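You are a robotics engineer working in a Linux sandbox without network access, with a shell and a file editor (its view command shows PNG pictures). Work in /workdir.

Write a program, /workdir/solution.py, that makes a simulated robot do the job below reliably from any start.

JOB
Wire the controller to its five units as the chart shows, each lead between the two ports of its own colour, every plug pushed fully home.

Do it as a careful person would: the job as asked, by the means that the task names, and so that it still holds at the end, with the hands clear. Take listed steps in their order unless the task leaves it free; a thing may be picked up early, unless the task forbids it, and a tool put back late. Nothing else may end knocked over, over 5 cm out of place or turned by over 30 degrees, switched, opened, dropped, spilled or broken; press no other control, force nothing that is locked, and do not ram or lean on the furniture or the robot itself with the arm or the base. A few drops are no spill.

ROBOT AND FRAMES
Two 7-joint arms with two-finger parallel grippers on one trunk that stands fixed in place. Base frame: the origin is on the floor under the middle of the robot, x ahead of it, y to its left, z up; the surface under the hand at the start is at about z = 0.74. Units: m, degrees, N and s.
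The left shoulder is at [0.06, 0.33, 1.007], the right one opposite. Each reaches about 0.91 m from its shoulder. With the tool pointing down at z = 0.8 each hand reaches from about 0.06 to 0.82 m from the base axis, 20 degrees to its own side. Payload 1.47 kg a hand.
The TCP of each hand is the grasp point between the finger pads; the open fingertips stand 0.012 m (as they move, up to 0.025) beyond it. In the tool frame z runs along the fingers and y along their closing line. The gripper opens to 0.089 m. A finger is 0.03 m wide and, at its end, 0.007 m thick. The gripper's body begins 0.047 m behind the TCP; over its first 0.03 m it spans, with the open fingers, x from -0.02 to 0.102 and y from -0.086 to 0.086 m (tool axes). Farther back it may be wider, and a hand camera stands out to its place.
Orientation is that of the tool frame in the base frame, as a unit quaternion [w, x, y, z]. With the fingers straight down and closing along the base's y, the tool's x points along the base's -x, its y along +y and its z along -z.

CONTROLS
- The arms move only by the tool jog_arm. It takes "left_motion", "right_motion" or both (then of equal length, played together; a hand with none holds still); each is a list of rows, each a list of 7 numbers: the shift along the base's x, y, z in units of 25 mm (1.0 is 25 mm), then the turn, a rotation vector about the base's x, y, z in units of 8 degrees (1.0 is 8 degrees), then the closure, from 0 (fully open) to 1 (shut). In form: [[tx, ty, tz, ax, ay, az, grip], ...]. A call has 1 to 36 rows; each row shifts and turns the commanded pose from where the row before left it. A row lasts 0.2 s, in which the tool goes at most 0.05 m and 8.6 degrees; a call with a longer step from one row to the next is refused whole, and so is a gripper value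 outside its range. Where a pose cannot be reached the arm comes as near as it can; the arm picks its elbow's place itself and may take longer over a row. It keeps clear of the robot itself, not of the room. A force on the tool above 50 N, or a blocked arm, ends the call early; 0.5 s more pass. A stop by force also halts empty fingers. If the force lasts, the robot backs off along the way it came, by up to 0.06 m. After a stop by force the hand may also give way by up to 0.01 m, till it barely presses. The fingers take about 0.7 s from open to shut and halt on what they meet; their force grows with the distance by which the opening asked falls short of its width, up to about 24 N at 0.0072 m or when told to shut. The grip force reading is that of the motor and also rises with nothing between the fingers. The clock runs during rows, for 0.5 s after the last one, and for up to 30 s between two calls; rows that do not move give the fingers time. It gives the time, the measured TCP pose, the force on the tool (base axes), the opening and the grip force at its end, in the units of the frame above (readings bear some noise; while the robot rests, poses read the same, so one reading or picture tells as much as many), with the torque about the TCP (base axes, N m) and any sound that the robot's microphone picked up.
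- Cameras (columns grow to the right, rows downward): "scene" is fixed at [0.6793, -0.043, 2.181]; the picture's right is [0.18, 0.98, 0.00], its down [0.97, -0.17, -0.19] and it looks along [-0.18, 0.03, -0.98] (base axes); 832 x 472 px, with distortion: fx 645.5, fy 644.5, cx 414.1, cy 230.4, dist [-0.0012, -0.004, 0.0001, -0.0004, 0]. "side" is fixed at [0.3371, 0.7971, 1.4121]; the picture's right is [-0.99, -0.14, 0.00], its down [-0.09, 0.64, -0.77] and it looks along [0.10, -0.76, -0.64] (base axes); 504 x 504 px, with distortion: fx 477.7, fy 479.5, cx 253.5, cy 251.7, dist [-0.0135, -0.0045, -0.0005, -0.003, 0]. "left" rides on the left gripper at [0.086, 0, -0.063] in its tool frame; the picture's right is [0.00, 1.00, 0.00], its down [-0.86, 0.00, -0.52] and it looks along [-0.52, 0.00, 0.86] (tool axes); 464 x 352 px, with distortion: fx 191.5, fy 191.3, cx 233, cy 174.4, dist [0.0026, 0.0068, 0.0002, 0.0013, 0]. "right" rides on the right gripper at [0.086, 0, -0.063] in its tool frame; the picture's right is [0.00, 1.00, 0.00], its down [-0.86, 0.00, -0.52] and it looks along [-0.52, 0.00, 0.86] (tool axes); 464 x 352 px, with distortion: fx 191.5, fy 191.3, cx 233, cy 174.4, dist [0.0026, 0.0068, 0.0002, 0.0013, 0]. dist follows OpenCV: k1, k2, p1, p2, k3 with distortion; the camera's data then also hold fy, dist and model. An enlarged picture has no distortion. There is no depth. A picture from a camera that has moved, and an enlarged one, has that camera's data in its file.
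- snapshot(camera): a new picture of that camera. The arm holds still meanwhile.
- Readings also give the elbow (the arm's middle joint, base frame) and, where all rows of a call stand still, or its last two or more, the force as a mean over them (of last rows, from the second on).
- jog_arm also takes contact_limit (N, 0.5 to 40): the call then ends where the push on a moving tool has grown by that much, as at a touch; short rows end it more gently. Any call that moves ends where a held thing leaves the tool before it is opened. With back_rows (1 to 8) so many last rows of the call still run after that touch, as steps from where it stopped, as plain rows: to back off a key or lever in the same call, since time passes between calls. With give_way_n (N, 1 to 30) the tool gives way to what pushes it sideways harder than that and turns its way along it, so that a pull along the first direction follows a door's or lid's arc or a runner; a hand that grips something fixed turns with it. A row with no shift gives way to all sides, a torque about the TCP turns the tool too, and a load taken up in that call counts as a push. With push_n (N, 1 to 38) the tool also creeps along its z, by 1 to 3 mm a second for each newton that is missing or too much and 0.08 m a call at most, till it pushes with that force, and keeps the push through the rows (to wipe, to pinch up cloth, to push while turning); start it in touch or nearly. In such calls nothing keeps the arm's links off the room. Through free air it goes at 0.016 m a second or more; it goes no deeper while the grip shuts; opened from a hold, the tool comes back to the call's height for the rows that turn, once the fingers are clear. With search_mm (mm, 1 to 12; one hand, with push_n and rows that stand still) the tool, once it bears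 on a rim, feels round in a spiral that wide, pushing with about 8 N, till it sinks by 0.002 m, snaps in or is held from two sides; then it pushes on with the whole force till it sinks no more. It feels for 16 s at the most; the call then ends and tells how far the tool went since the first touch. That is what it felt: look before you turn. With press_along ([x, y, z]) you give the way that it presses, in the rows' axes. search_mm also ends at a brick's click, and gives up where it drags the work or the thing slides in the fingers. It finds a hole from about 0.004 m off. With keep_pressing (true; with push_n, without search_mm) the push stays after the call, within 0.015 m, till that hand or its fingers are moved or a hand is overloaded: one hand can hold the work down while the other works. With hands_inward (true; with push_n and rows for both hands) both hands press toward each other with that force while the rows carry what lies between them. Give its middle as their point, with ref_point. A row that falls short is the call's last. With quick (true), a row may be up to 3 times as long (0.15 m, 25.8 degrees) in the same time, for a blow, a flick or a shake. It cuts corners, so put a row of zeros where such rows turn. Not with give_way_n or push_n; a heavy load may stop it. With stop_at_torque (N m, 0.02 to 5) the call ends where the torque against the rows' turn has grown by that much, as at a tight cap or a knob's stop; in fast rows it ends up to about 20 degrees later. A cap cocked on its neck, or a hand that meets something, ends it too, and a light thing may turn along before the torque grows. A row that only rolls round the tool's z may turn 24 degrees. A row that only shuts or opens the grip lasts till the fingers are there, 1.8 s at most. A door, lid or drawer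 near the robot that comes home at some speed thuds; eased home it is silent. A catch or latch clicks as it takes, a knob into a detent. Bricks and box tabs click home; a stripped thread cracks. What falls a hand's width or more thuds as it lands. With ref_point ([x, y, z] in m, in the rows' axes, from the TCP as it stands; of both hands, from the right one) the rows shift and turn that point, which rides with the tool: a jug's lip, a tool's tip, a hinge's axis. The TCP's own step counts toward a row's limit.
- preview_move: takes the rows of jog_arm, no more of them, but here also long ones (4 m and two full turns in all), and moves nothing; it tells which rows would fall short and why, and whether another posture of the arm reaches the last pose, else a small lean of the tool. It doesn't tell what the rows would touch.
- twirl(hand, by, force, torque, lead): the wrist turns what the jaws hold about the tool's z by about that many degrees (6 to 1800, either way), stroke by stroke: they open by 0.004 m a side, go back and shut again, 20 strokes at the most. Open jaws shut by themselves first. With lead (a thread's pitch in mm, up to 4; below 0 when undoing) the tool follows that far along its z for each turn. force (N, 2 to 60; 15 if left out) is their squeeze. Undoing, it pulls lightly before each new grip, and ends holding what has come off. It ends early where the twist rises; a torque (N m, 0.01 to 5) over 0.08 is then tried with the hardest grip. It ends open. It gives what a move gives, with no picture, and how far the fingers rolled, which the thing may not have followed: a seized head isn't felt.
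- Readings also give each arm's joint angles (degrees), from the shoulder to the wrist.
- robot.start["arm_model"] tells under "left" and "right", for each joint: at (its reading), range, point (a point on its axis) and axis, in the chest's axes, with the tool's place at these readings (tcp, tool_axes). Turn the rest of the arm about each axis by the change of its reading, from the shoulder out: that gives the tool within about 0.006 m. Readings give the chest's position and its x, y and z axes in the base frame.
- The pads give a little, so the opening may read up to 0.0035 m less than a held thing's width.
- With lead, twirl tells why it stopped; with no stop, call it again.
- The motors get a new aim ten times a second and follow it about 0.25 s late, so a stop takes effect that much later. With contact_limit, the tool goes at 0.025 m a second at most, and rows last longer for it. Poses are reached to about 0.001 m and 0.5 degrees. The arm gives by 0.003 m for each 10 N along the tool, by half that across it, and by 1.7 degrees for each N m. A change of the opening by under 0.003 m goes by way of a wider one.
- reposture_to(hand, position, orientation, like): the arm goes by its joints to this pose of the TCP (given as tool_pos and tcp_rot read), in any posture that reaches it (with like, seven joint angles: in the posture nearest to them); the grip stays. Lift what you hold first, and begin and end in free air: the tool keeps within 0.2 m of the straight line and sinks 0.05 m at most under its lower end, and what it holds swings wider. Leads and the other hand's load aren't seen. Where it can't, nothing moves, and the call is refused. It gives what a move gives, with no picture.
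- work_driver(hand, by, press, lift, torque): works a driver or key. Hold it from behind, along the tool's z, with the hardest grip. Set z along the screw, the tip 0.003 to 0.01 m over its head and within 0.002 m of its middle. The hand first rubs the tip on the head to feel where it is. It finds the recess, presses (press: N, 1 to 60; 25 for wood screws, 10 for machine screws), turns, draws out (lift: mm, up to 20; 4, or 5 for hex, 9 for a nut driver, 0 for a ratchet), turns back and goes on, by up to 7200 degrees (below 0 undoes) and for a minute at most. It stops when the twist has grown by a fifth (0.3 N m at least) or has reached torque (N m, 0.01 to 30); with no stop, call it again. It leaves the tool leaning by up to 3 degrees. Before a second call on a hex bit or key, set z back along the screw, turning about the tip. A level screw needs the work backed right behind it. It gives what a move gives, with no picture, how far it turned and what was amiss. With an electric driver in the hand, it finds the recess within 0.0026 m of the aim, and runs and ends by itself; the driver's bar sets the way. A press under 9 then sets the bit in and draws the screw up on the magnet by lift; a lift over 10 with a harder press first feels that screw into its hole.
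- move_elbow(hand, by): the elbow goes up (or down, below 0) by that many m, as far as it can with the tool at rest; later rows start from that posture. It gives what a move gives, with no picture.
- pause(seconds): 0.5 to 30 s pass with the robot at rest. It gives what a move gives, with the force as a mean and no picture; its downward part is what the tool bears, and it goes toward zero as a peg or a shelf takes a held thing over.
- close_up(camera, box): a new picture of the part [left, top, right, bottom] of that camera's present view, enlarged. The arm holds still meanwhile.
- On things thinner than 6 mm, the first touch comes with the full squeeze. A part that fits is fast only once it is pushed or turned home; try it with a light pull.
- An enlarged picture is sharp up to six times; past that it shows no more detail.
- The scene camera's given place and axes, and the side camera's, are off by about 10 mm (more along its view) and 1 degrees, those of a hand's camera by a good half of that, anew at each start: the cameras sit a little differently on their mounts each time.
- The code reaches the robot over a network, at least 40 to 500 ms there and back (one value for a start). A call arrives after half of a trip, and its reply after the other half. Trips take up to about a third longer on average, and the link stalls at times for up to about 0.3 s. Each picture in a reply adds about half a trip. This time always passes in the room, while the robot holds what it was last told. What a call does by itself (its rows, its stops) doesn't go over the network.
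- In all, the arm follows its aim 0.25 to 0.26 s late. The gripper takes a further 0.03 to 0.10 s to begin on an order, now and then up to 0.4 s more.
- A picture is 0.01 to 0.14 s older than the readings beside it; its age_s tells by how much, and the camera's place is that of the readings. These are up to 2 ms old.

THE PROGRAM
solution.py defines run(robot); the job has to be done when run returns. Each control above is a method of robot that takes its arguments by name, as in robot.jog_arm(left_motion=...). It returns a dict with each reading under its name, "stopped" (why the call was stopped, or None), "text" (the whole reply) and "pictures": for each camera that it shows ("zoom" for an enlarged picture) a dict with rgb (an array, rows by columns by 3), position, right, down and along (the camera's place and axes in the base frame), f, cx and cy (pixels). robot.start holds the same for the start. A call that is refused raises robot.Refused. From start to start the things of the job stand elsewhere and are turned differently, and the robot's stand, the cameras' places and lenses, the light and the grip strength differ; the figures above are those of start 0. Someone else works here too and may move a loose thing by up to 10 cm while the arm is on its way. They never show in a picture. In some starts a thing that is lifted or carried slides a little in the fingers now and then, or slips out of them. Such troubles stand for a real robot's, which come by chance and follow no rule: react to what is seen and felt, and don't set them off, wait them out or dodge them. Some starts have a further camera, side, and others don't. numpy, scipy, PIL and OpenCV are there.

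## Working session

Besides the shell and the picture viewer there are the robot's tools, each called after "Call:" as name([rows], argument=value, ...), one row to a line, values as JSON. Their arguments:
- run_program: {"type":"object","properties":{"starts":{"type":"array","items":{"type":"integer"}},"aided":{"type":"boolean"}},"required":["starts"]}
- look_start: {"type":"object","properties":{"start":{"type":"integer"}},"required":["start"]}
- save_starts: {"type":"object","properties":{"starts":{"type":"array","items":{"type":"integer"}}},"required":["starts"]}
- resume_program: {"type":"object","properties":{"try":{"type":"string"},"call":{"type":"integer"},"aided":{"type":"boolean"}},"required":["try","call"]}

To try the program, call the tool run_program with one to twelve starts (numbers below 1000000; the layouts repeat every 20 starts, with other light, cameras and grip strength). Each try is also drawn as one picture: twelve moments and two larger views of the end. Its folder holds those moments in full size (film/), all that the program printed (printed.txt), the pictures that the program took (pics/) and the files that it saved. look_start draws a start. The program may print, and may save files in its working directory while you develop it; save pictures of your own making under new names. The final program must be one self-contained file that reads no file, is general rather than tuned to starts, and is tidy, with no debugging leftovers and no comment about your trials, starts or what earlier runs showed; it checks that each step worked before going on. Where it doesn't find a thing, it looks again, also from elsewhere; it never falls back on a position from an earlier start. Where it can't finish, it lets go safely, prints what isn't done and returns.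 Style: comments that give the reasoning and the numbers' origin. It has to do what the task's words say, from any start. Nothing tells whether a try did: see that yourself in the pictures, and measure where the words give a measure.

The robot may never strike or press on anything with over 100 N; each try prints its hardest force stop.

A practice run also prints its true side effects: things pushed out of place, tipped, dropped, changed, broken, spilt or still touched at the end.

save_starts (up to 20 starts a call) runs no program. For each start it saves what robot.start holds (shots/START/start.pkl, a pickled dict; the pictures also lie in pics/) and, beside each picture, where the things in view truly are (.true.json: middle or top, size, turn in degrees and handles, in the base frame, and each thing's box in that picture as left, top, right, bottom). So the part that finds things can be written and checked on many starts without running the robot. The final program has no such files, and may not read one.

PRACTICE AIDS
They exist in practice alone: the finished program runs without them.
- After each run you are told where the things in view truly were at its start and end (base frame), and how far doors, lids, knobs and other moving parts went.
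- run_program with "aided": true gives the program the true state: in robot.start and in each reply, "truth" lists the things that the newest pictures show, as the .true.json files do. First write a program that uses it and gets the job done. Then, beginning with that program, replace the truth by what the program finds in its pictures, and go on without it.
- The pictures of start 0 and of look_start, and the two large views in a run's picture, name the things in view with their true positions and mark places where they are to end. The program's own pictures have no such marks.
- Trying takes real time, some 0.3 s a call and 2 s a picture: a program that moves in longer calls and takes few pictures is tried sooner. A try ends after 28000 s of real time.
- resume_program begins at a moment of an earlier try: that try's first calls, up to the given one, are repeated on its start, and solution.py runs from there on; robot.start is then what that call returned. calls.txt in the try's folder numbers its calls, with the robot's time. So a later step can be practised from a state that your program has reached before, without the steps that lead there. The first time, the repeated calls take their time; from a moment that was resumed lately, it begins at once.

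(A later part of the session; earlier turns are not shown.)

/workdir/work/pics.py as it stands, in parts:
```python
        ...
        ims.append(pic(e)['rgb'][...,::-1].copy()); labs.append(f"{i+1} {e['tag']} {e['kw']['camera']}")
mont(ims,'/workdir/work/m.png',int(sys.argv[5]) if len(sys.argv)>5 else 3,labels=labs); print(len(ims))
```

Call:
run_program(starts=[100,101,102,103,104,105,106,107,108,109,110,111])

```text
start 100: the program ran to its end; ended at 1079 s after 578 calls; force stops 0; side effects: none; picture: runs/020_start100/film.png
truly, at the start (base frame, m): red lead middle [0.358, 0.167, 0.743]; red plug middle [0.502, 0.189, 0.748], turned -102.0 degrees; red plug middle [0.48, 0.087, 0.748], turned -102.0 degrees; blue lead middle [0.313, -0.017, 0.742]; blue plug middle [0.451, -0.002, 0.746], turned -106.0 degrees; blue plug middle [0.423, -0.102, 0.746], turned -106.0 degrees; yellow lead middle [0.477, 0.443, 0.743]; yellow plug middle [0.611, 0.407, 0.747], turned -127.0 degrees; yellow plug middle [0.548, 0.324, 0.747], turned -127.0 degrees; green lead middle [0.382, -0.38, 0.743]; green plug middle [0.482, -0.286, 0.746], turned -69.0 degrees; green plug middle [0.519, -0.383, 0.746], turned -69.0 degrees; grey lead middle [0.427, 0.038, 0.748]; grey plug middle [0.564, 0.033, 0.746], turned -117.0 degrees; grey plug middle [0.517, -0.059, 0.746], turned -117.0 degrees
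truly, at the end (base frame, m): red lead middle [0.482, 0.2, 0.759]; red plug middle [0.606, 0.315, 0.782], turned -90.0 degrees; red plug middle [0.606, 0.086, 0.782], turned -90.0 degrees; blue lead middle [0.475, 0.121, 0.76]; blue plug middle [0.598, 0.205, 0.782], turned -90.0 degrees; blue plug middle [0.598, 0.038, 0.782], turned -90.0 degrees; yellow lead middle [0.48, -0.116, 0.76]; yellow plug middle [0.598, -0.01, 0.782], turned -90.0 degrees; yellow plug middle [0.598, -0.225, 0.782], turned -90.0 degrees; green lead middle [0.485, -0.184, 0.763]; green plug middle [0.596, -0.058, 0.782], turned -90.0 degrees; green plug middle [0.596, -0.31, 0.782], turned -90.0 degrees; grey lead middle [0.495, -0.253, 0.762]; grey plug middle [0.596, -0.106, 0.782], turned -90.0 degrees; grey plug middle [0.596, -0.395, 0.782], turned -90.0 degrees
All five leads are plugged in.

start 101: the program ran to its end; ended at 1234 s after 658 calls; force stops 0; side effects: none; picture: runs/020_start101/film.png
truly, at the start (base frame, m): red lead middle [0.36, 0.144, 0.743]; red plug middle [0.493, 0.23, 0.748], turned -74.0 degrees; red plug middle [0.49, 0.127, 0.748], turned -70.0 degrees; blue lead middle [0.385, -0.039, 0.744]; blue plug middle [0.508, 0.014, 0.746], turned -97.0 degrees; blue plug middle [0.517, -0.096, 0.746], turned -88.0 degrees; yellow lead middle [0.315, 0.404, 0.742]; yellow plug middle [0.453, 0.409, 0.747], turned -110.0 degrees; yellow plug middle [0.417, 0.311, 0.747], turned -110.0 degrees; green lead middle [0.356, -0.135, 0.744]; green plug middle [0.494, -0.143, 0.746], turned -115.0 degrees; green plug middle [0.446, -0.236, 0.746], turned -118.0 degrees; grey lead middle [0.404, 0.035, 0.743]; grey plug middle [0.534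, 0.058, 0.746], turned -103.0 degrees; grey plug middle [0.521, -0.043, 0.746], turned -103.0 degrees
truly, at the end (base frame, m): red lead middle [0.482, 0.249, 0.759]; red plug middle [0.606, 0.365, 0.782], turned -90.0 degrees; red plug middle [0.606, 0.136, 0.782], turned -90.0 degrees; blue lead middle [0.475, 0.172, 0.76]; blue plug middle [0.598, 0.255, 0.782], turned -90.0 degrees; blue plug middle [0.598, 0.088, 0.782], turned -90.0 degrees; yellow lead middle [0.48, -0.069, 0.76]; yellow plug middle [0.598, 0.04, 0.782], turned -90.0 degrees; yellow plug middle [0.598, -0.175, 0.782], turned -90.0 degrees; green lead middle [0.486, -0.134, 0.76]; green plug middle [0.596, -0.008, 0.782], turned -90.0 degrees; green plug middle [0.596, -0.26, 0.782], turned -90.0 degrees; grey lead middle [0.493, -0.2, 0.763]; grey plug middle [0.596, -0.056, 0.782], turned -90.0 degrees; grey plug middle [0.596, -0.345, 0.782], turned -90.0 degrees
All five leads are plugged in.

start 102: the program ran to its end; ended at 1231 s after 540 calls; force stops 0; side effects: none; picture: runs/020_start102/film.png
truly, at the start (base frame, m): red lead middle [0.419, 0.175, 0.743]; red plug middle [0.558, 0.222, 0.748], turned -92.0 degrees; red plug middle [0.554, 0.118, 0.748], turned -92.0 degrees; blue lead middle [0.377, -0.118, 0.743]; blue plug middle [0.517, -0.113, 0.746], turned -110.0 degrees; blue plug middle [0.481, -0.21, 0.746], turned -110.0 degrees; yellow lead middle [0.28, 0.261, 0.74]; yellow plug middle [0.418, 0.267, 0.747], turned -109.0 degrees; yellow plug middle [0.383, 0.169, 0.747], turned -109.0 degrees; green lead middle [0.4, -0.345, 0.743]; green plug middle [0.536, -0.334, 0.746], turned -108.0 degrees; green plug middle [0.504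, -0.433, 0.746], turned -108.0 degrees; grey lead middle [0.365, -0.002, 0.743]; grey plug middle [0.492, 0.045, 0.746], turned -92.0 degrees; grey plug middle [0.489, -0.059, 0.746], turned -92.0 degrees; wiring chart middle [0.875, -0.123, 0.873], turned -90.0 degrees
truly, at the end (base frame, m): red lead middle [0.482, 0.201, 0.759]; red plug middle [0.606, 0.315, 0.782], turned -90.0 degrees; red plug middle [0.606, 0.086, 0.782], turned -90.0 degrees; blue lead middle [0.475, 0.12, 0.761]; blue plug middle [0.598, 0.205, 0.782], turned -90.0 degrees; blue plug middle [0.598, 0.038, 0.782], turned -90.0 degrees; yellow lead middle [0.48, -0.118, 0.76]; yellow plug middle [0.598, -0.01, 0.782], turned -90.0 degrees; yellow plug middle [0.598, -0.225, 0.782], turned -90.0 degrees; green lead middle [0.486, -0.185, 0.759]; green plug middle [0.596, -0.058, 0.782], turned -90.0 degrees; green plug middle [0.596, -0.31, 0.782], turned -90.0 degrees; grey lead middle [0.493, -0.25, 0.763]; grey plug middle [0.596, -0.106, 0.782], turned -90.0 degrees; grey plug middle [0.596, -0.395, 0.782], turned -90.0 degrees
Setback: the grey plug sits too badly in the fingers.
All five leads are plugged in.

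start 103: the program ran to its end; ended at 1366 s after 633 calls; force stops 0; side effects: none; picture: runs/020_start103/film.png
truly, at the start (base frame, m): red lead middle [0.33, 0.107, 0.744]; red plug middle [0.476, 0.131, 0.748], turned -100.0 degrees; red plug middle [0.453, 0.03, 0.748], turned -103.0 degrees; blue lead middle [0.272, -0.17, 0.744]; blue plug middle [0.391, -0.1, 0.746], turned -83.0 degrees; blue plug middle [0.406, -0.204, 0.746], turned -82.0 degrees; yellow lead middle [0.3, 0.212, 0.743]; yellow plug middle [0.397, 0.318, 0.747], turned -63.0 degrees; yellow plug middle [0.431, 0.224, 0.747], turned -61.0 degrees; green lead middle [0.379, -0.308, 0.743]; green plug middle [0.493, -0.233, 0.746], turned -79.0 degrees; green plug middle [0.514, -0.335, 0.746], turned -79.0 degrees; grey lead middle [0.331, -0.126, 0.743]; grey plug middle [0.436, -0.039, 0.746], turned -73.0 degrees; grey plug middle [0.467, -0.139, 0.746], turned -73.0 degrees; wiring chart middle [0.821, -0.07, 0.873], turned -90.0 degrees
truly, at the end (base frame, m): red lead middle [0.432, 0.15, 0.759]; red plug middle [0.556, 0.265, 0.782], turned -90.0 degrees; red plug middle [0.556, 0.036, 0.782], turned -90.0 degrees; blue lead middle [0.425, 0.071, 0.76]; blue plug middle [0.548, 0.155, 0.782], turned -90.0 degrees; blue plug middle [0.548, -0.012, 0.782], turned -90.0 degrees; yellow lead middle [0.43, -0.166, 0.76]; yellow plug middle [0.548, -0.06, 0.782], turned -90.0 degrees; yellow plug middle [0.548, -0.275, 0.782], turned -90.0 degrees; green lead middle [0.436, -0.233, 0.759]; green plug middle [0.546, -0.108, 0.782], turned -90.0 degrees; green plug middle [0.546, -0.36, 0.782], turned -90.0 degrees; grey lead middle [0.443, -0.3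, 0.764]; grey plug middle [0.546, -0.156, 0.782], turned -90.0 degrees; grey plug middle [0.546, -0.445, 0.782], turned -90.0 degrees
All five leads are plugged in.

start 104: the program ran to its end; ended at 1422 s after 771 calls; force stops 0; side effects: none; picture: runs/020_start104/film.png
truly, at the start (base frame, m): red lead middle [0.456, 0.282, 0.744]; red plug middle [0.602, 0.266, 0.748], turned -115.0 degrees; red plug middle [0.554, 0.175, 0.748], turned -117.0 degrees; blue lead middle [0.383, 0.018, 0.743]; blue plug middle [0.521, 0.006, 0.746], turned -114.0 degrees; blue plug middle [0.48, -0.075, 0.746], turned -111.0 degrees; yellow lead middle [0.469, 0.375, 0.743]; yellow plug middle [0.596, 0.437, 0.747], turned -83.0 degrees; yellow plug middle [0.596, 0.336, 0.747], turned -86.0 degrees; green lead middle [0.445, -0.375, 0.743]; green plug middle [0.54, -0.276, 0.746], turned -66.0 degrees; green plug middle [0.582, -0.372, 0.746], turned -66.0 degrees; grey lead middle [0.444, 0.014, 0.743]; grey plug middle [0.568, 0.068, 0.746], turned -95.0 degrees; grey plug middle [0.571, -0.037, 0.746], turned -90.0 degrees
truly, at the end (base frame, m): red lead middle [0.532, 0.25, 0.759]; red plug middle [0.656, 0.365, 0.782], turned -90.0 degrees; red plug middle [0.656, 0.136, 0.782], turned -90.0 degrees; blue lead middle [0.525, 0.169, 0.76]; blue plug middle [0.648, 0.255, 0.782], turned -90.0 degrees; blue plug middle [0.648, 0.088, 0.782], turned -90.0 degrees; yellow lead middle [0.53, -0.066, 0.76]; yellow plug middle [0.648, 0.04, 0.782], turned -90.0 degrees; yellow plug middle [0.648, -0.175, 0.782], turned -90.0 degrees; green lead middle [0.536, -0.135, 0.76]; green plug middle [0.646, -0.008, 0.782], turned -89.0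 degrees; green plug middle [0.646, -0.26, 0.782], turned -90.0 degrees; grey lead middle [0.543, -0.2, 0.763]; grey plug middle [0.646, -0.056, 0.782], turned -90.0 degrees; grey plug middle [0.646, -0.345, 0.782], turned -90.0 degrees
Setback: the yellow plug sits too badly in the fingers.
All five leads are plugged in.

start 105: the program ran to its end; ended at 1230 s after 586 calls; force stops 0; side effects: none; picture: runs/020_start105/film.png
truly, at the start (base frame, m): red lead middle [0.354, 0.094, 0.743]; red plug middle [0.494, 0.133, 0.748], turned -95.0 degrees; red plug middle [0.485, 0.029, 0.748], turned -96.0 degrees; blue lead middle [0.407, -0.179, 0.743]; blue plug middle [0.545, -0.169, 0.746], turned -108.0 degrees; blue plug middle [0.514, -0.268, 0.746], turned -108.0 degrees; yellow lead middle [0.439, 0.24, 0.743]; yellow plug middle [0.564, 0.297, 0.747], turned -88.0 degrees; yellow plug middle [0.568, 0.193, 0.747], turned -88.0 degrees; green lead middle [0.393, -0.434, 0.743]; green plug middle [0.521, -0.388, 0.746], turned -93.0 degrees; green plug middle [0.516, -0.492, 0.746], turned -93.0 degrees; grey lead middle [0.429, -0.017, 0.743]; grey plug middle [0.528, 0.076, 0.746], turned -69.0 degrees; grey plug middle [0.565, -0.021, 0.746], turned -69.0 degrees
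truly, at the end (base frame, m): red lead middle [0.482, 0.151, 0.759]; red plug middle [0.606, 0.265, 0.782], turned -90.0 degrees; red plug middle [0.606, 0.036, 0.782], turned -90.0 degrees; blue lead middle [0.475, 0.07, 0.761]; blue plug middle [0.598, 0.155, 0.782], turned -90.0 degrees; blue plug middle [0.598, -0.012, 0.782], turned -90.0 degrees; yellow lead middle [0.48, -0.166, 0.76]; yellow plug middle [0.598, -0.06, 0.782], turned -90.0 degrees; yellow plug middle [0.598, -0.275, 0.782], turned -90.0 degrees; green lead middle [0.486, -0.234, 0.759]; green plug middle [0.596, -0.108, 0.782], turned -89.0 degrees; green plug middle [0.596, -0.36, 0.782], turned -90.0 degrees; grey lead middle [0.493, -0.299, 0.764]; grey plug middle [0.596, -0.156, 0.782], turned -90.0 degrees; grey plug middle [0.596, -0.445, 0.782], turned -90.0 degrees
All five leads are plugged in.

start 106: the program ran to its end; ended at 1174 s after 553 calls; force stops 0; side effects: none; picture: runs/020_start106/film.png
truly, at the start (base frame, m): red lead middle [0.388, 0.156, 0.743]; red plug middle [0.521, 0.209, 0.748], turned -90.0 degrees; red plug middle [0.528, 0.108, 0.748], turned -90.0 degrees; blue lead middle [0.332, -0.153, 0.743]; blue plug middle [0.469, -0.128, 0.746], turned -102.0 degrees; blue plug middle [0.448, -0.23, 0.746], turned -102.0 degrees; yellow lead middle [0.367, 0.298, 0.743]; yellow plug middle [0.503, 0.353, 0.747], turned -80.0 degrees; yellow plug middle [0.488, 0.252, 0.747], turned -88.0 degrees; green lead middle [0.311, -0.325, 0.742]; green plug middle [0.434, -0.266, 0.746], turned -87.0 degrees; green plug middle [0.44, -0.369, 0.746], turned -87.0 degrees; grey lead middle [0.39, -0.061, 0.743]; grey plug middle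 [0.477, 0.022, 0.746], turned -56.0 degrees; grey plug middle [0.536, -0.065, 0.746], turned -56.0 degrees
truly, at the end (base frame, m): red lead middle [0.482, 0.201, 0.759]; red plug middle [0.606, 0.315, 0.782], turned -90.0 degrees; red plug middle [0.606, 0.086, 0.782], turned -90.0 degrees; blue lead middle [0.475, 0.124, 0.761]; blue plug middle [0.598, 0.205, 0.782], turned -90.0 degrees; blue plug middle [0.598, 0.038, 0.782], turned -90.0 degrees; yellow lead middle [0.48, -0.118, 0.76]; yellow plug middle [0.598, -0.01, 0.782], turned -90.0 degrees; yellow plug middle [0.598, -0.225, 0.782], turned -90.0 degrees; green lead middle [0.486, -0.184, 0.759]; green plug middle [0.596, -0.058, 0.782], turned -90.0 degrees; green plug middle [0.596, -0.31, 0.782], turned -90.0 degrees; grey lead middle [0.495, -0.242, 0.763]; grey plug middle [0.596, -0.106, 0.782], turned -90.0 degrees; grey plug middle [0.596, -0.395, 0.782], turned -90.0 degrees
All five leads are plugged in.

start 107: the program ran to its end; ended at 1110 s after 577 calls; force stops 0; side effects: none; picture: runs/020_start107/film.png
truly, at the start (base frame, m): red lead middle [0.304, 0.179, 0.743]; red plug middle [0.45, 0.184, 0.748], turned -109.0 degrees; red plug middle [0.416, 0.086, 0.748], turned -109.0 degrees; blue lead middle [0.31, -0.19, 0.743]; blue plug middle [0.445, -0.152, 0.746], turned -97.0 degrees; blue plug middle [0.427, -0.272, 0.746], turned -100.0 degrees; yellow lead middle [0.309, 0.328, 0.743]; yellow plug middle [0.444, 0.358, 0.747], turned -100.0 degrees; yellow plug middle [0.426, 0.255, 0.747], turned -100.0 degrees; green lead middle [0.321, -0.31, 0.744]; green plug middle [0.414, -0.208, 0.746], turned -68.0 degrees; green plug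 middle [0.459, -0.313, 0.746], turned -70.0 degrees; grey lead middle [0.382, -0.029, 0.743]; grey plug middle [0.502, 0.036, 0.746], turned -84.0 degrees; grey plug middle [0.513, -0.068, 0.746], turned -84.0 degrees
truly, at the end (base frame, m): red lead middle [0.432, 0.2, 0.759]; red plug middle [0.556, 0.315, 0.782], turned -90.0 degrees; red plug middle [0.556, 0.086, 0.782], turned -90.0 degrees; blue lead middle [0.425, 0.119, 0.76]; blue plug middle [0.548, 0.205, 0.782], turned -90.0 degrees; blue plug middle [0.548, 0.038, 0.782], turned -90.0 degrees; yellow lead middle [0.43, -0.118, 0.759]; yellow plug middle [0.548, -0.01, 0.782], turned -90.0 degrees; yellow plug middle [0.548, -0.225, 0.782], turned -90.0 degrees; green lead middle [0.436, -0.184, 0.76]; green plug middle [0.546, -0.058, 0.782], turned -90.0 degrees; green plug middle [0.546, -0.31, 0.782], turned -90.0 degrees; grey lead middle [0.444, -0.25, 0.76]; grey plug middle [0.546, -0.106, 0.782], turned -90.0 degrees; grey plug middle [0.546, -0.395, 0.782], turned -90.0 degrees
All five leads are plugged in.

start 108: the program ran to its end; ended at 1362 s after 583 calls; force stops 0; side effects: none; picture: runs/020_start108/film.png
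truly, at the start (base frame, m): red lead middle [0.454, 0.189, 0.743]; red plug middle [0.595, 0.228, 0.748], turned -96.0 degrees; red plug middle [0.585, 0.124, 0.748], turned -96.0 degrees; blue lead middle [0.415, -0.128, 0.743]; blue plug middle [0.544, -0.075, 0.746], turned -90.0 degrees; blue plug middle [0.544, -0.179, 0.746], turned -90.0 degrees; yellow lead middle [0.491, 0.357, 0.743]; yellow plug middle [0.619, 0.408, 0.747], turned -90.0 degrees; yellow plug middle [0.618, 0.304, 0.747], turned -90.0 degrees; green lead middle [0.345, -0.173, 0.743]; green plug middle [0.469, -0.114, 0.746], turned -85.0 degrees; green plug middle [0.472, -0.217, 0.746], turned -88.0 degrees; grey lead middle [0.43, 0.058, 0.743]; grey plug middle [0.567, 0.067, 0.746], turned -108.0 degrees; grey plug middle [0.534, -0.032, 0.746], turned -108.0 degrees
truly, at the end (base frame, m): red lead middle [0.532, 0.25, 0.759]; red plug middle [0.656, 0.365, 0.782], turned -90.0 degrees; red plug middle [0.656, 0.136, 0.782], turned -90.0 degrees; blue lead middle [0.525, 0.17, 0.761]; blue plug middle [0.648, 0.255, 0.782], turned -90.0 degrees; blue plug middle [0.648, 0.088, 0.782], turned -90.0 degrees; yellow lead middle [0.53, -0.067, 0.76]; yellow plug middle [0.648, 0.04, 0.782], turned -90.0 degrees; yellow plug middle [0.648, -0.175, 0.782], turned -90.0 degrees; green lead middle [0.536, -0.135, 0.76]; green plug middle [0.646, -0.008, 0.782], turned -90.0 degrees; green plug middle [0.646, -0.26, 0.782], turned -90.0 degrees; grey lead middle [0.544, -0.2, 0.76]; grey plug middle [0.646, -0.056, 0.782], turned -90.0 degrees; grey plug middle [0.646, -0.345, 0.782], turned -90.0 degrees
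All five leads are plugged in.

start 109: the program ran to its end; ended at 1274 s after 611 calls; force stops 0; side effects: none; picture: runs/020_start109/film.png
truly, at the start (base frame, m): red lead middle [0.34, 0.149, 0.743]; red plug middle [0.483, 0.178, 0.748], turned -100.0 degrees; red plug middle [0.466, 0.075, 0.748], turned -99.0 degrees; blue lead middle [0.325, -0.184, 0.743]; blue plug middle [0.459, -0.146, 0.746], turned -96.0 degrees; blue plug middle [0.448, -0.25, 0.746], turned -96.0 degrees; yellow lead middle [0.37, 0.238, 0.744]; yellow plug middle [0.46, 0.343, 0.747], turned -62.0 degrees; yellow plug middle [0.508, 0.251, 0.747], turned -63.0 degrees; green lead middle [0.352, -0.342, 0.743]; green plug middle [0.482, -0.298, 0.746], turned -94.0 degrees; green plug middle [0.475, -0.402, 0.746], turned -94.0 degrees; grey lead middle [0.316, 0.002, 0.743]; grey plug middle [0.452, 0.005, 0.746], turned -111.0 degrees; grey plug middle [0.415, -0.092, 0.746], turned -111.0 degrees
truly, at the end (base frame, m): red lead middle [0.432, 0.2, 0.759]; red plug middle [0.556, 0.315, 0.782], turned -90.0 degrees; red plug middle [0.556, 0.086, 0.782], turned -90.0 degrees; blue lead middle [0.425, 0.122, 0.76]; blue plug middle [0.548, 0.205, 0.782], turned -90.0 degrees; blue plug middle [0.548, 0.038, 0.782], turned -90.0 degrees; yellow lead middle [0.43, -0.117, 0.759]; yellow plug middle [0.548, -0.01, 0.782], turned -90.0 degrees; yellow plug middle [0.548, -0.225, 0.782], turned -90.0 degrees; green lead middle [0.435, -0.184, 0.761]; green plug middle [0.546, -0.058, 0.782], turned -90.0 degrees; green plug middle [0.546, -0.31, 0.782], turned -90.0 degrees; grey lead middle [0.443, -0.25, 0.764]; grey plug middle [0.546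, -0.106, 0.783], turned -89.0 degrees; grey plug middle [0.546, -0.395, 0.782], turned -90.0 degrees
All five leads are plugged in.

start 110: the program ran to its end; ended at 986 s after 551 calls; force stops 0; side effects: none; picture: runs/020_start110/film.png
truly, at the start (base frame, m): red lead middle [0.396, 0.001, 0.743]; red plug middle [0.534, 0.052, 0.748], turned -91.0 degrees; red plug middle [0.53, -0.052, 0.748], turned -90.0 degrees; blue lead middle [0.295, -0.059, 0.742]; blue plug middle [0.435, -0.075, 0.747], turned -117.0 degrees; blue plug middle [0.381, -0.166, 0.746], turned -121.0 degrees; yellow lead middle [0.327, 0.259, 0.743]; yellow plug middle [0.458, 0.302, 0.747], turned -94.0 degrees; yellow plug middle [0.45, 0.198, 0.747], turned -94.0 degrees; green lead middle [0.396, -0.327, 0.743]; green plug middle [0.522, -0.275, 0.746], turned -90.0 degrees; green plug middle [0.522, -0.379, 0.746], turned -90.0 degrees; grey lead middle [0.405, 0.014, 0.743]; grey plug middle [0.503, 0.091, 0.746], turned -79.0 degrees; grey plug middle [0.553, -0.005, 0.746], turned -82.0 degrees
truly, at the end (base frame, m): red lead middle [0.482, 0.15, 0.759]; red plug middle [0.606, 0.265, 0.782], turned -90.0 degrees; red plug middle [0.606, 0.036, 0.782], turned -90.0 degrees; blue lead middle [0.475, 0.069, 0.76]; blue plug middle [0.598, 0.155, 0.782], turned -89.0 degrees; blue plug middle [0.598, -0.012, 0.782], turned -90.0 degrees; yellow lead middle [0.48, -0.166, 0.76]; yellow plug middle [0.598, -0.06, 0.782], turned -90.0 degrees; yellow plug middle [0.598, -0.275, 0.782], turned -90.0 degrees; green lead middle [0.486, -0.234, 0.759]; green plug middle [0.596, -0.108, 0.782], turned -90.0 degrees; green plug middle [0.596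, -0.36, 0.782], turned -90.0 degrees; grey lead middle [0.493, -0.3, 0.763]; grey plug middle [0.596, -0.156, 0.782], turned -90.0 degrees; grey plug middle [0.596, -0.445, 0.782], turned -90.0 degrees
All five leads are plugged in.

start 111: the program ran to its end; ended at 1133 s after 595 calls; force stops 0; side effects: none; picture: runs/020_start111/film.png
truly, at the start (base frame, m): red lead middle [0.331, -0.021, 0.743]; red plug middle [0.467, 0.033, 0.748], turned -89.0 degrees; red plug middle [0.468, -0.071, 0.748], turned -89.0 degrees; blue lead middle [0.327, -0.235, 0.744]; blue plug middle [0.452, -0.173, 0.746], turned -85.0 degrees; blue plug middle [0.459, -0.277, 0.746], turned -85.0 degrees; yellow lead middle [0.442, 0.359, 0.743]; yellow plug middle [0.579, 0.343, 0.747], turned -119.0 degrees; yellow plug middle [0.529, 0.252, 0.747], turned -119.0 degrees; green lead middle [0.359, -0.37, 0.743]; green plug middle [0.492, -0.337, 0.746], turned -99.0 degrees; green plug middle [0.477, -0.44, 0.746], turned -99.0 degrees; grey lead middle [0.388, -0.184, 0.743]; grey plug middle [0.51, -0.122, 0.746], turned -85.0 degrees; grey plug middle [0.518, -0.226, 0.746], turned -85.0 degrees
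truly, at the end (base frame, m): red lead middle [0.482, 0.15, 0.759]; red plug middle [0.606, 0.265, 0.782], turned -90.0 degrees; red plug middle [0.606, 0.036, 0.782], turned -90.0 degrees; blue lead middle [0.475, 0.073, 0.76]; blue plug middle [0.598, 0.155, 0.782], turned -90.0 degrees; blue plug middle [0.598, -0.012, 0.782], turned -90.0 degrees; yellow lead middle [0.48, -0.166, 0.759]; yellow plug middle [0.598, -0.06, 0.782], turned -90.0 degrees; yellow plug middle [0.598, -0.275, 0.782], turned -90.0 degrees; green lead middle [0.485, -0.234, 0.762]; green plug middle [0.596, -0.108, 0.782], turned -90.0 degrees; green plug middle [0.596, -0.36, 0.782], turned -90.0 degrees; grey lead middle [0.494, -0.3, 0.76]; grey plug middle [0.596, -0.156, 0.782], turned -90.0 degrees; grey plug middle [0.596, -0.445, 0.782], turned -90.0 degrees
All five leads are plugged in.
```

```bash
cd /workdir; cp solution.py work/solution_020.py; ls runs/020_start102 runs/020_start102/film; cat work/t_snap.py; cat work/calls.py; head -30 runs/020_start102/calls.txt
```

```text
runs/020_start102:
calls.txt
film
film.png
pics
printed.txt
solution.py

runs/020_start102/film:
00_0s.png
01_39s.png
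02_75s.png
03_120s.png
04_187s.png
05_278s.png
06_445s.png
07_618s.png
08_805s.png
09_943s.png
10_1108s.png
11_1231s.png
from off import *
import re
for run in sys.argv[1:]:
    run=os.path.basename(run)
    try: D=load(run)
    except Exception as e: print(run,'no log'); continue
    L=D['log']; heard=[(i,e.get('heard')) for i,e in enumerate(L) if e.get('heard')]
    pushes=[(int(m[1]),m[2],m[3]) for m in re.finditer(r'\[(\d+) t=[\d.]+\] PUSHED (\w+) (\w+)',open(f'../runs/{run}/dev.txt').read())]
    out=[]
    for i,c,ok in pushes:
        h=[(j-i,x) for j,x in heard if i-7<=j<i+3]
        if ok=='False' or len(h)!=1 or h[0][0]<-2: out.append((i,c,ok,h))
    other=[(j,x,L[j]['tag']) for j,x in heard if not any(i-7<=j<i+3 for i,_,_ in pushes)]
    print(run,len(pushes),out,other)
import sys; sys.path.insert(0,'/workdir/work')
from off import *
D=load(sys.argv[1]); a=int(sys.argv[2]); b=int(sys.argv[3]) if len(sys.argv)>3 else None
for i,e in list(enumerate(D['log']))[a:b]:
    ex=[x[:230] for x in e['extra'] if 'joints allow' not in x and x.strip()]
    if e['call'] in('close_up','snapshot'): print(i+1,e['tag'],e['call'],e['kw']); continue
    h=e['kw'].get('hand') or ('left' if 'left_motion' in e['kw'] else 'right')
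    if h+'_tool_pos' not in e: print(i+1,e['call'],ex); continue
    print(i+1,e['tag'],e['call'][:4],h[0],e['t'],e[h+'_tool_pos'],'F',e[h+'_ft_force'],'w',e[h+'_width'],np.round(e[h+'_joint angles']).astype(int) if '-j' in sys.argv else '',e['stopped'] or '',ex or '')
1 2.1 s jog_arm
2 7.0 s reposture_to
3 10.1 s jog_arm
4 15.3 s reposture_to
5 19.1 s jog_arm
6 19.5 s close_up
7 22.3 s jog_arm
8 22.7 s close_up
9 24.9 s jog_arm
10 25.4 s close_up
11 27.5 s jog_arm
12 27.9 s close_up
13 29.9 s jog_arm
14 30.3 s close_up
15 33.1 s jog_arm
16 33.5 s close_up
17 35.8 s jog_arm
18 36.4 s close_up
19 38.9 s jog_arm
20 39.4 s close_up
21 42.3 s jog_arm
22 42.7 s close_up
23 45.3 s jog_arm
24 45.8 s close_up
25 47.9 s jog_arm
26 48.3 s close_up
27 52.7 s jog_arm
28 53.9 s reposture_to
29 58.1 s jog_arm
30 58.6 s close_up
```

View /workdir/runs/020_start102/film.png

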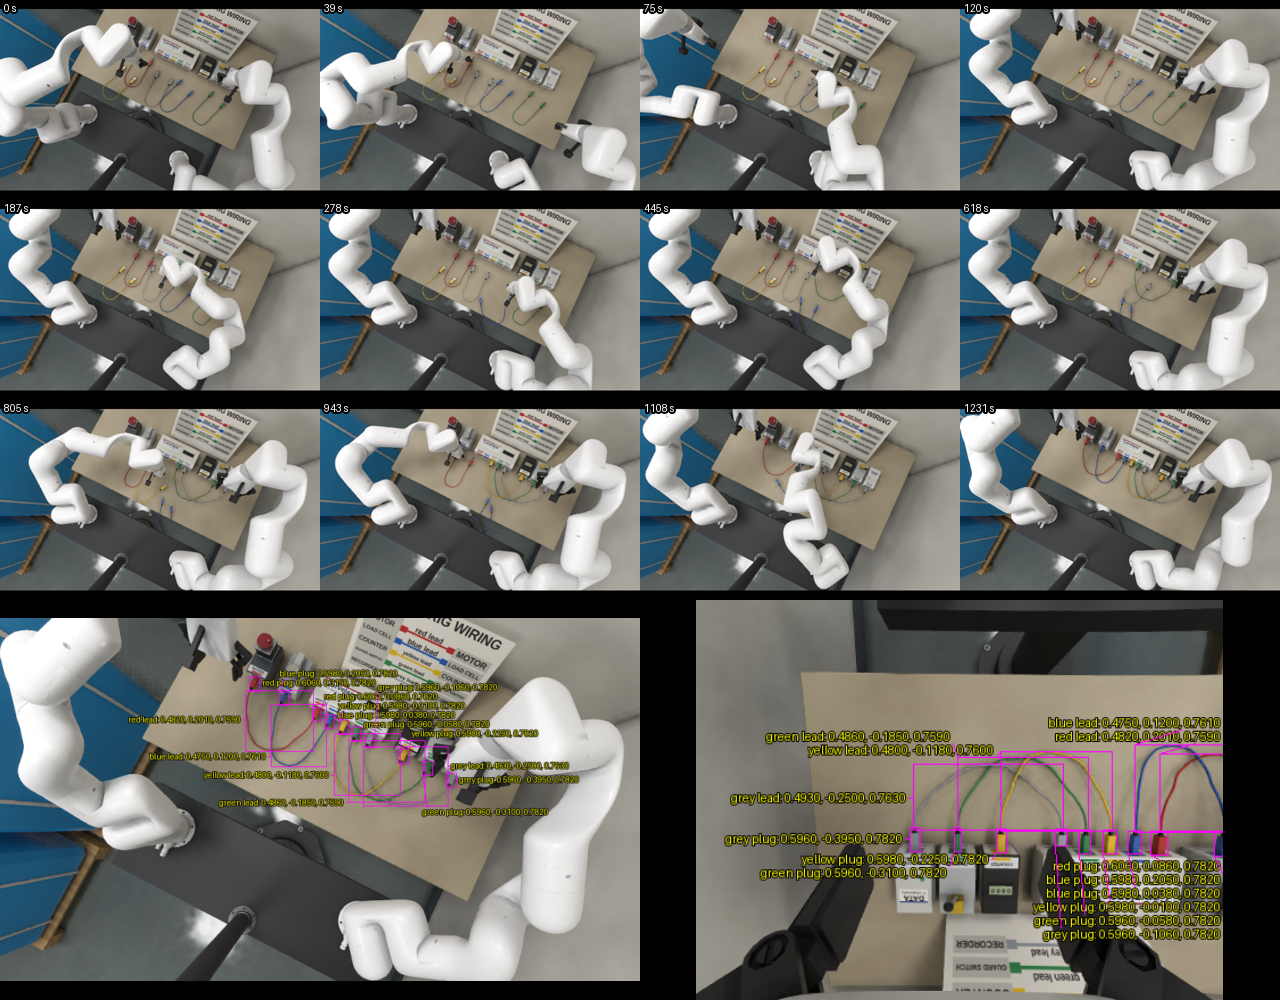

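```bash
cd /workdir; ls runs/020_start109/pics | tail -24; ls runs/020_start109/pics | wc -l; cat runs/020_start109/printed.txt; cat > work/t_final.py <<'E'
import sys,glob,cv2,numpy as np
rows=[]
for run in sys.argv[1:]:
    fs=sorted(glob.glob(f'/workdir/runs/{run}/pics/*zoom.*g'),key=lambda f:int(f.split('/')[-1].split('_')[0]))[-10:]
    ims=[cv2.imread(f) for f in fs]
    ims=[cv2.resize(i[:, i.shape[1]//4:-i.shape[1]//4],(160,243),interpolation=cv2.INTER_AREA) for i in ims]
    row=np.hstack(ims[::-1]); cv2.putText(row,run,(3,14),0,0.5,(255,255,255),1); rows.append(row)
cv2.imwrite('/workdir/work/m.png',np.vstack(rows))
E
python3 work/t_final.py 020_start104 020_start105 020_start109 020_start110
```

```text
636_zoom.json
636_zoom.png
644_zoom.json
644_zoom.png
649_zoom.json
649_zoom.png
651_zoom.json
651_zoom.png
653_zoom.json
653_zoom.png
655_zoom.json
655_zoom.png
657_zoom.json
657_zoom.png
659_zoom.json
659_zoom.png
662_zoom.json
662_zoom.png
664_zoom.json
664_zoom.png
666_zoom.json
666_zoom.png
668_zoom.json
668_zoom.png
352
All five leads are plugged in.
```

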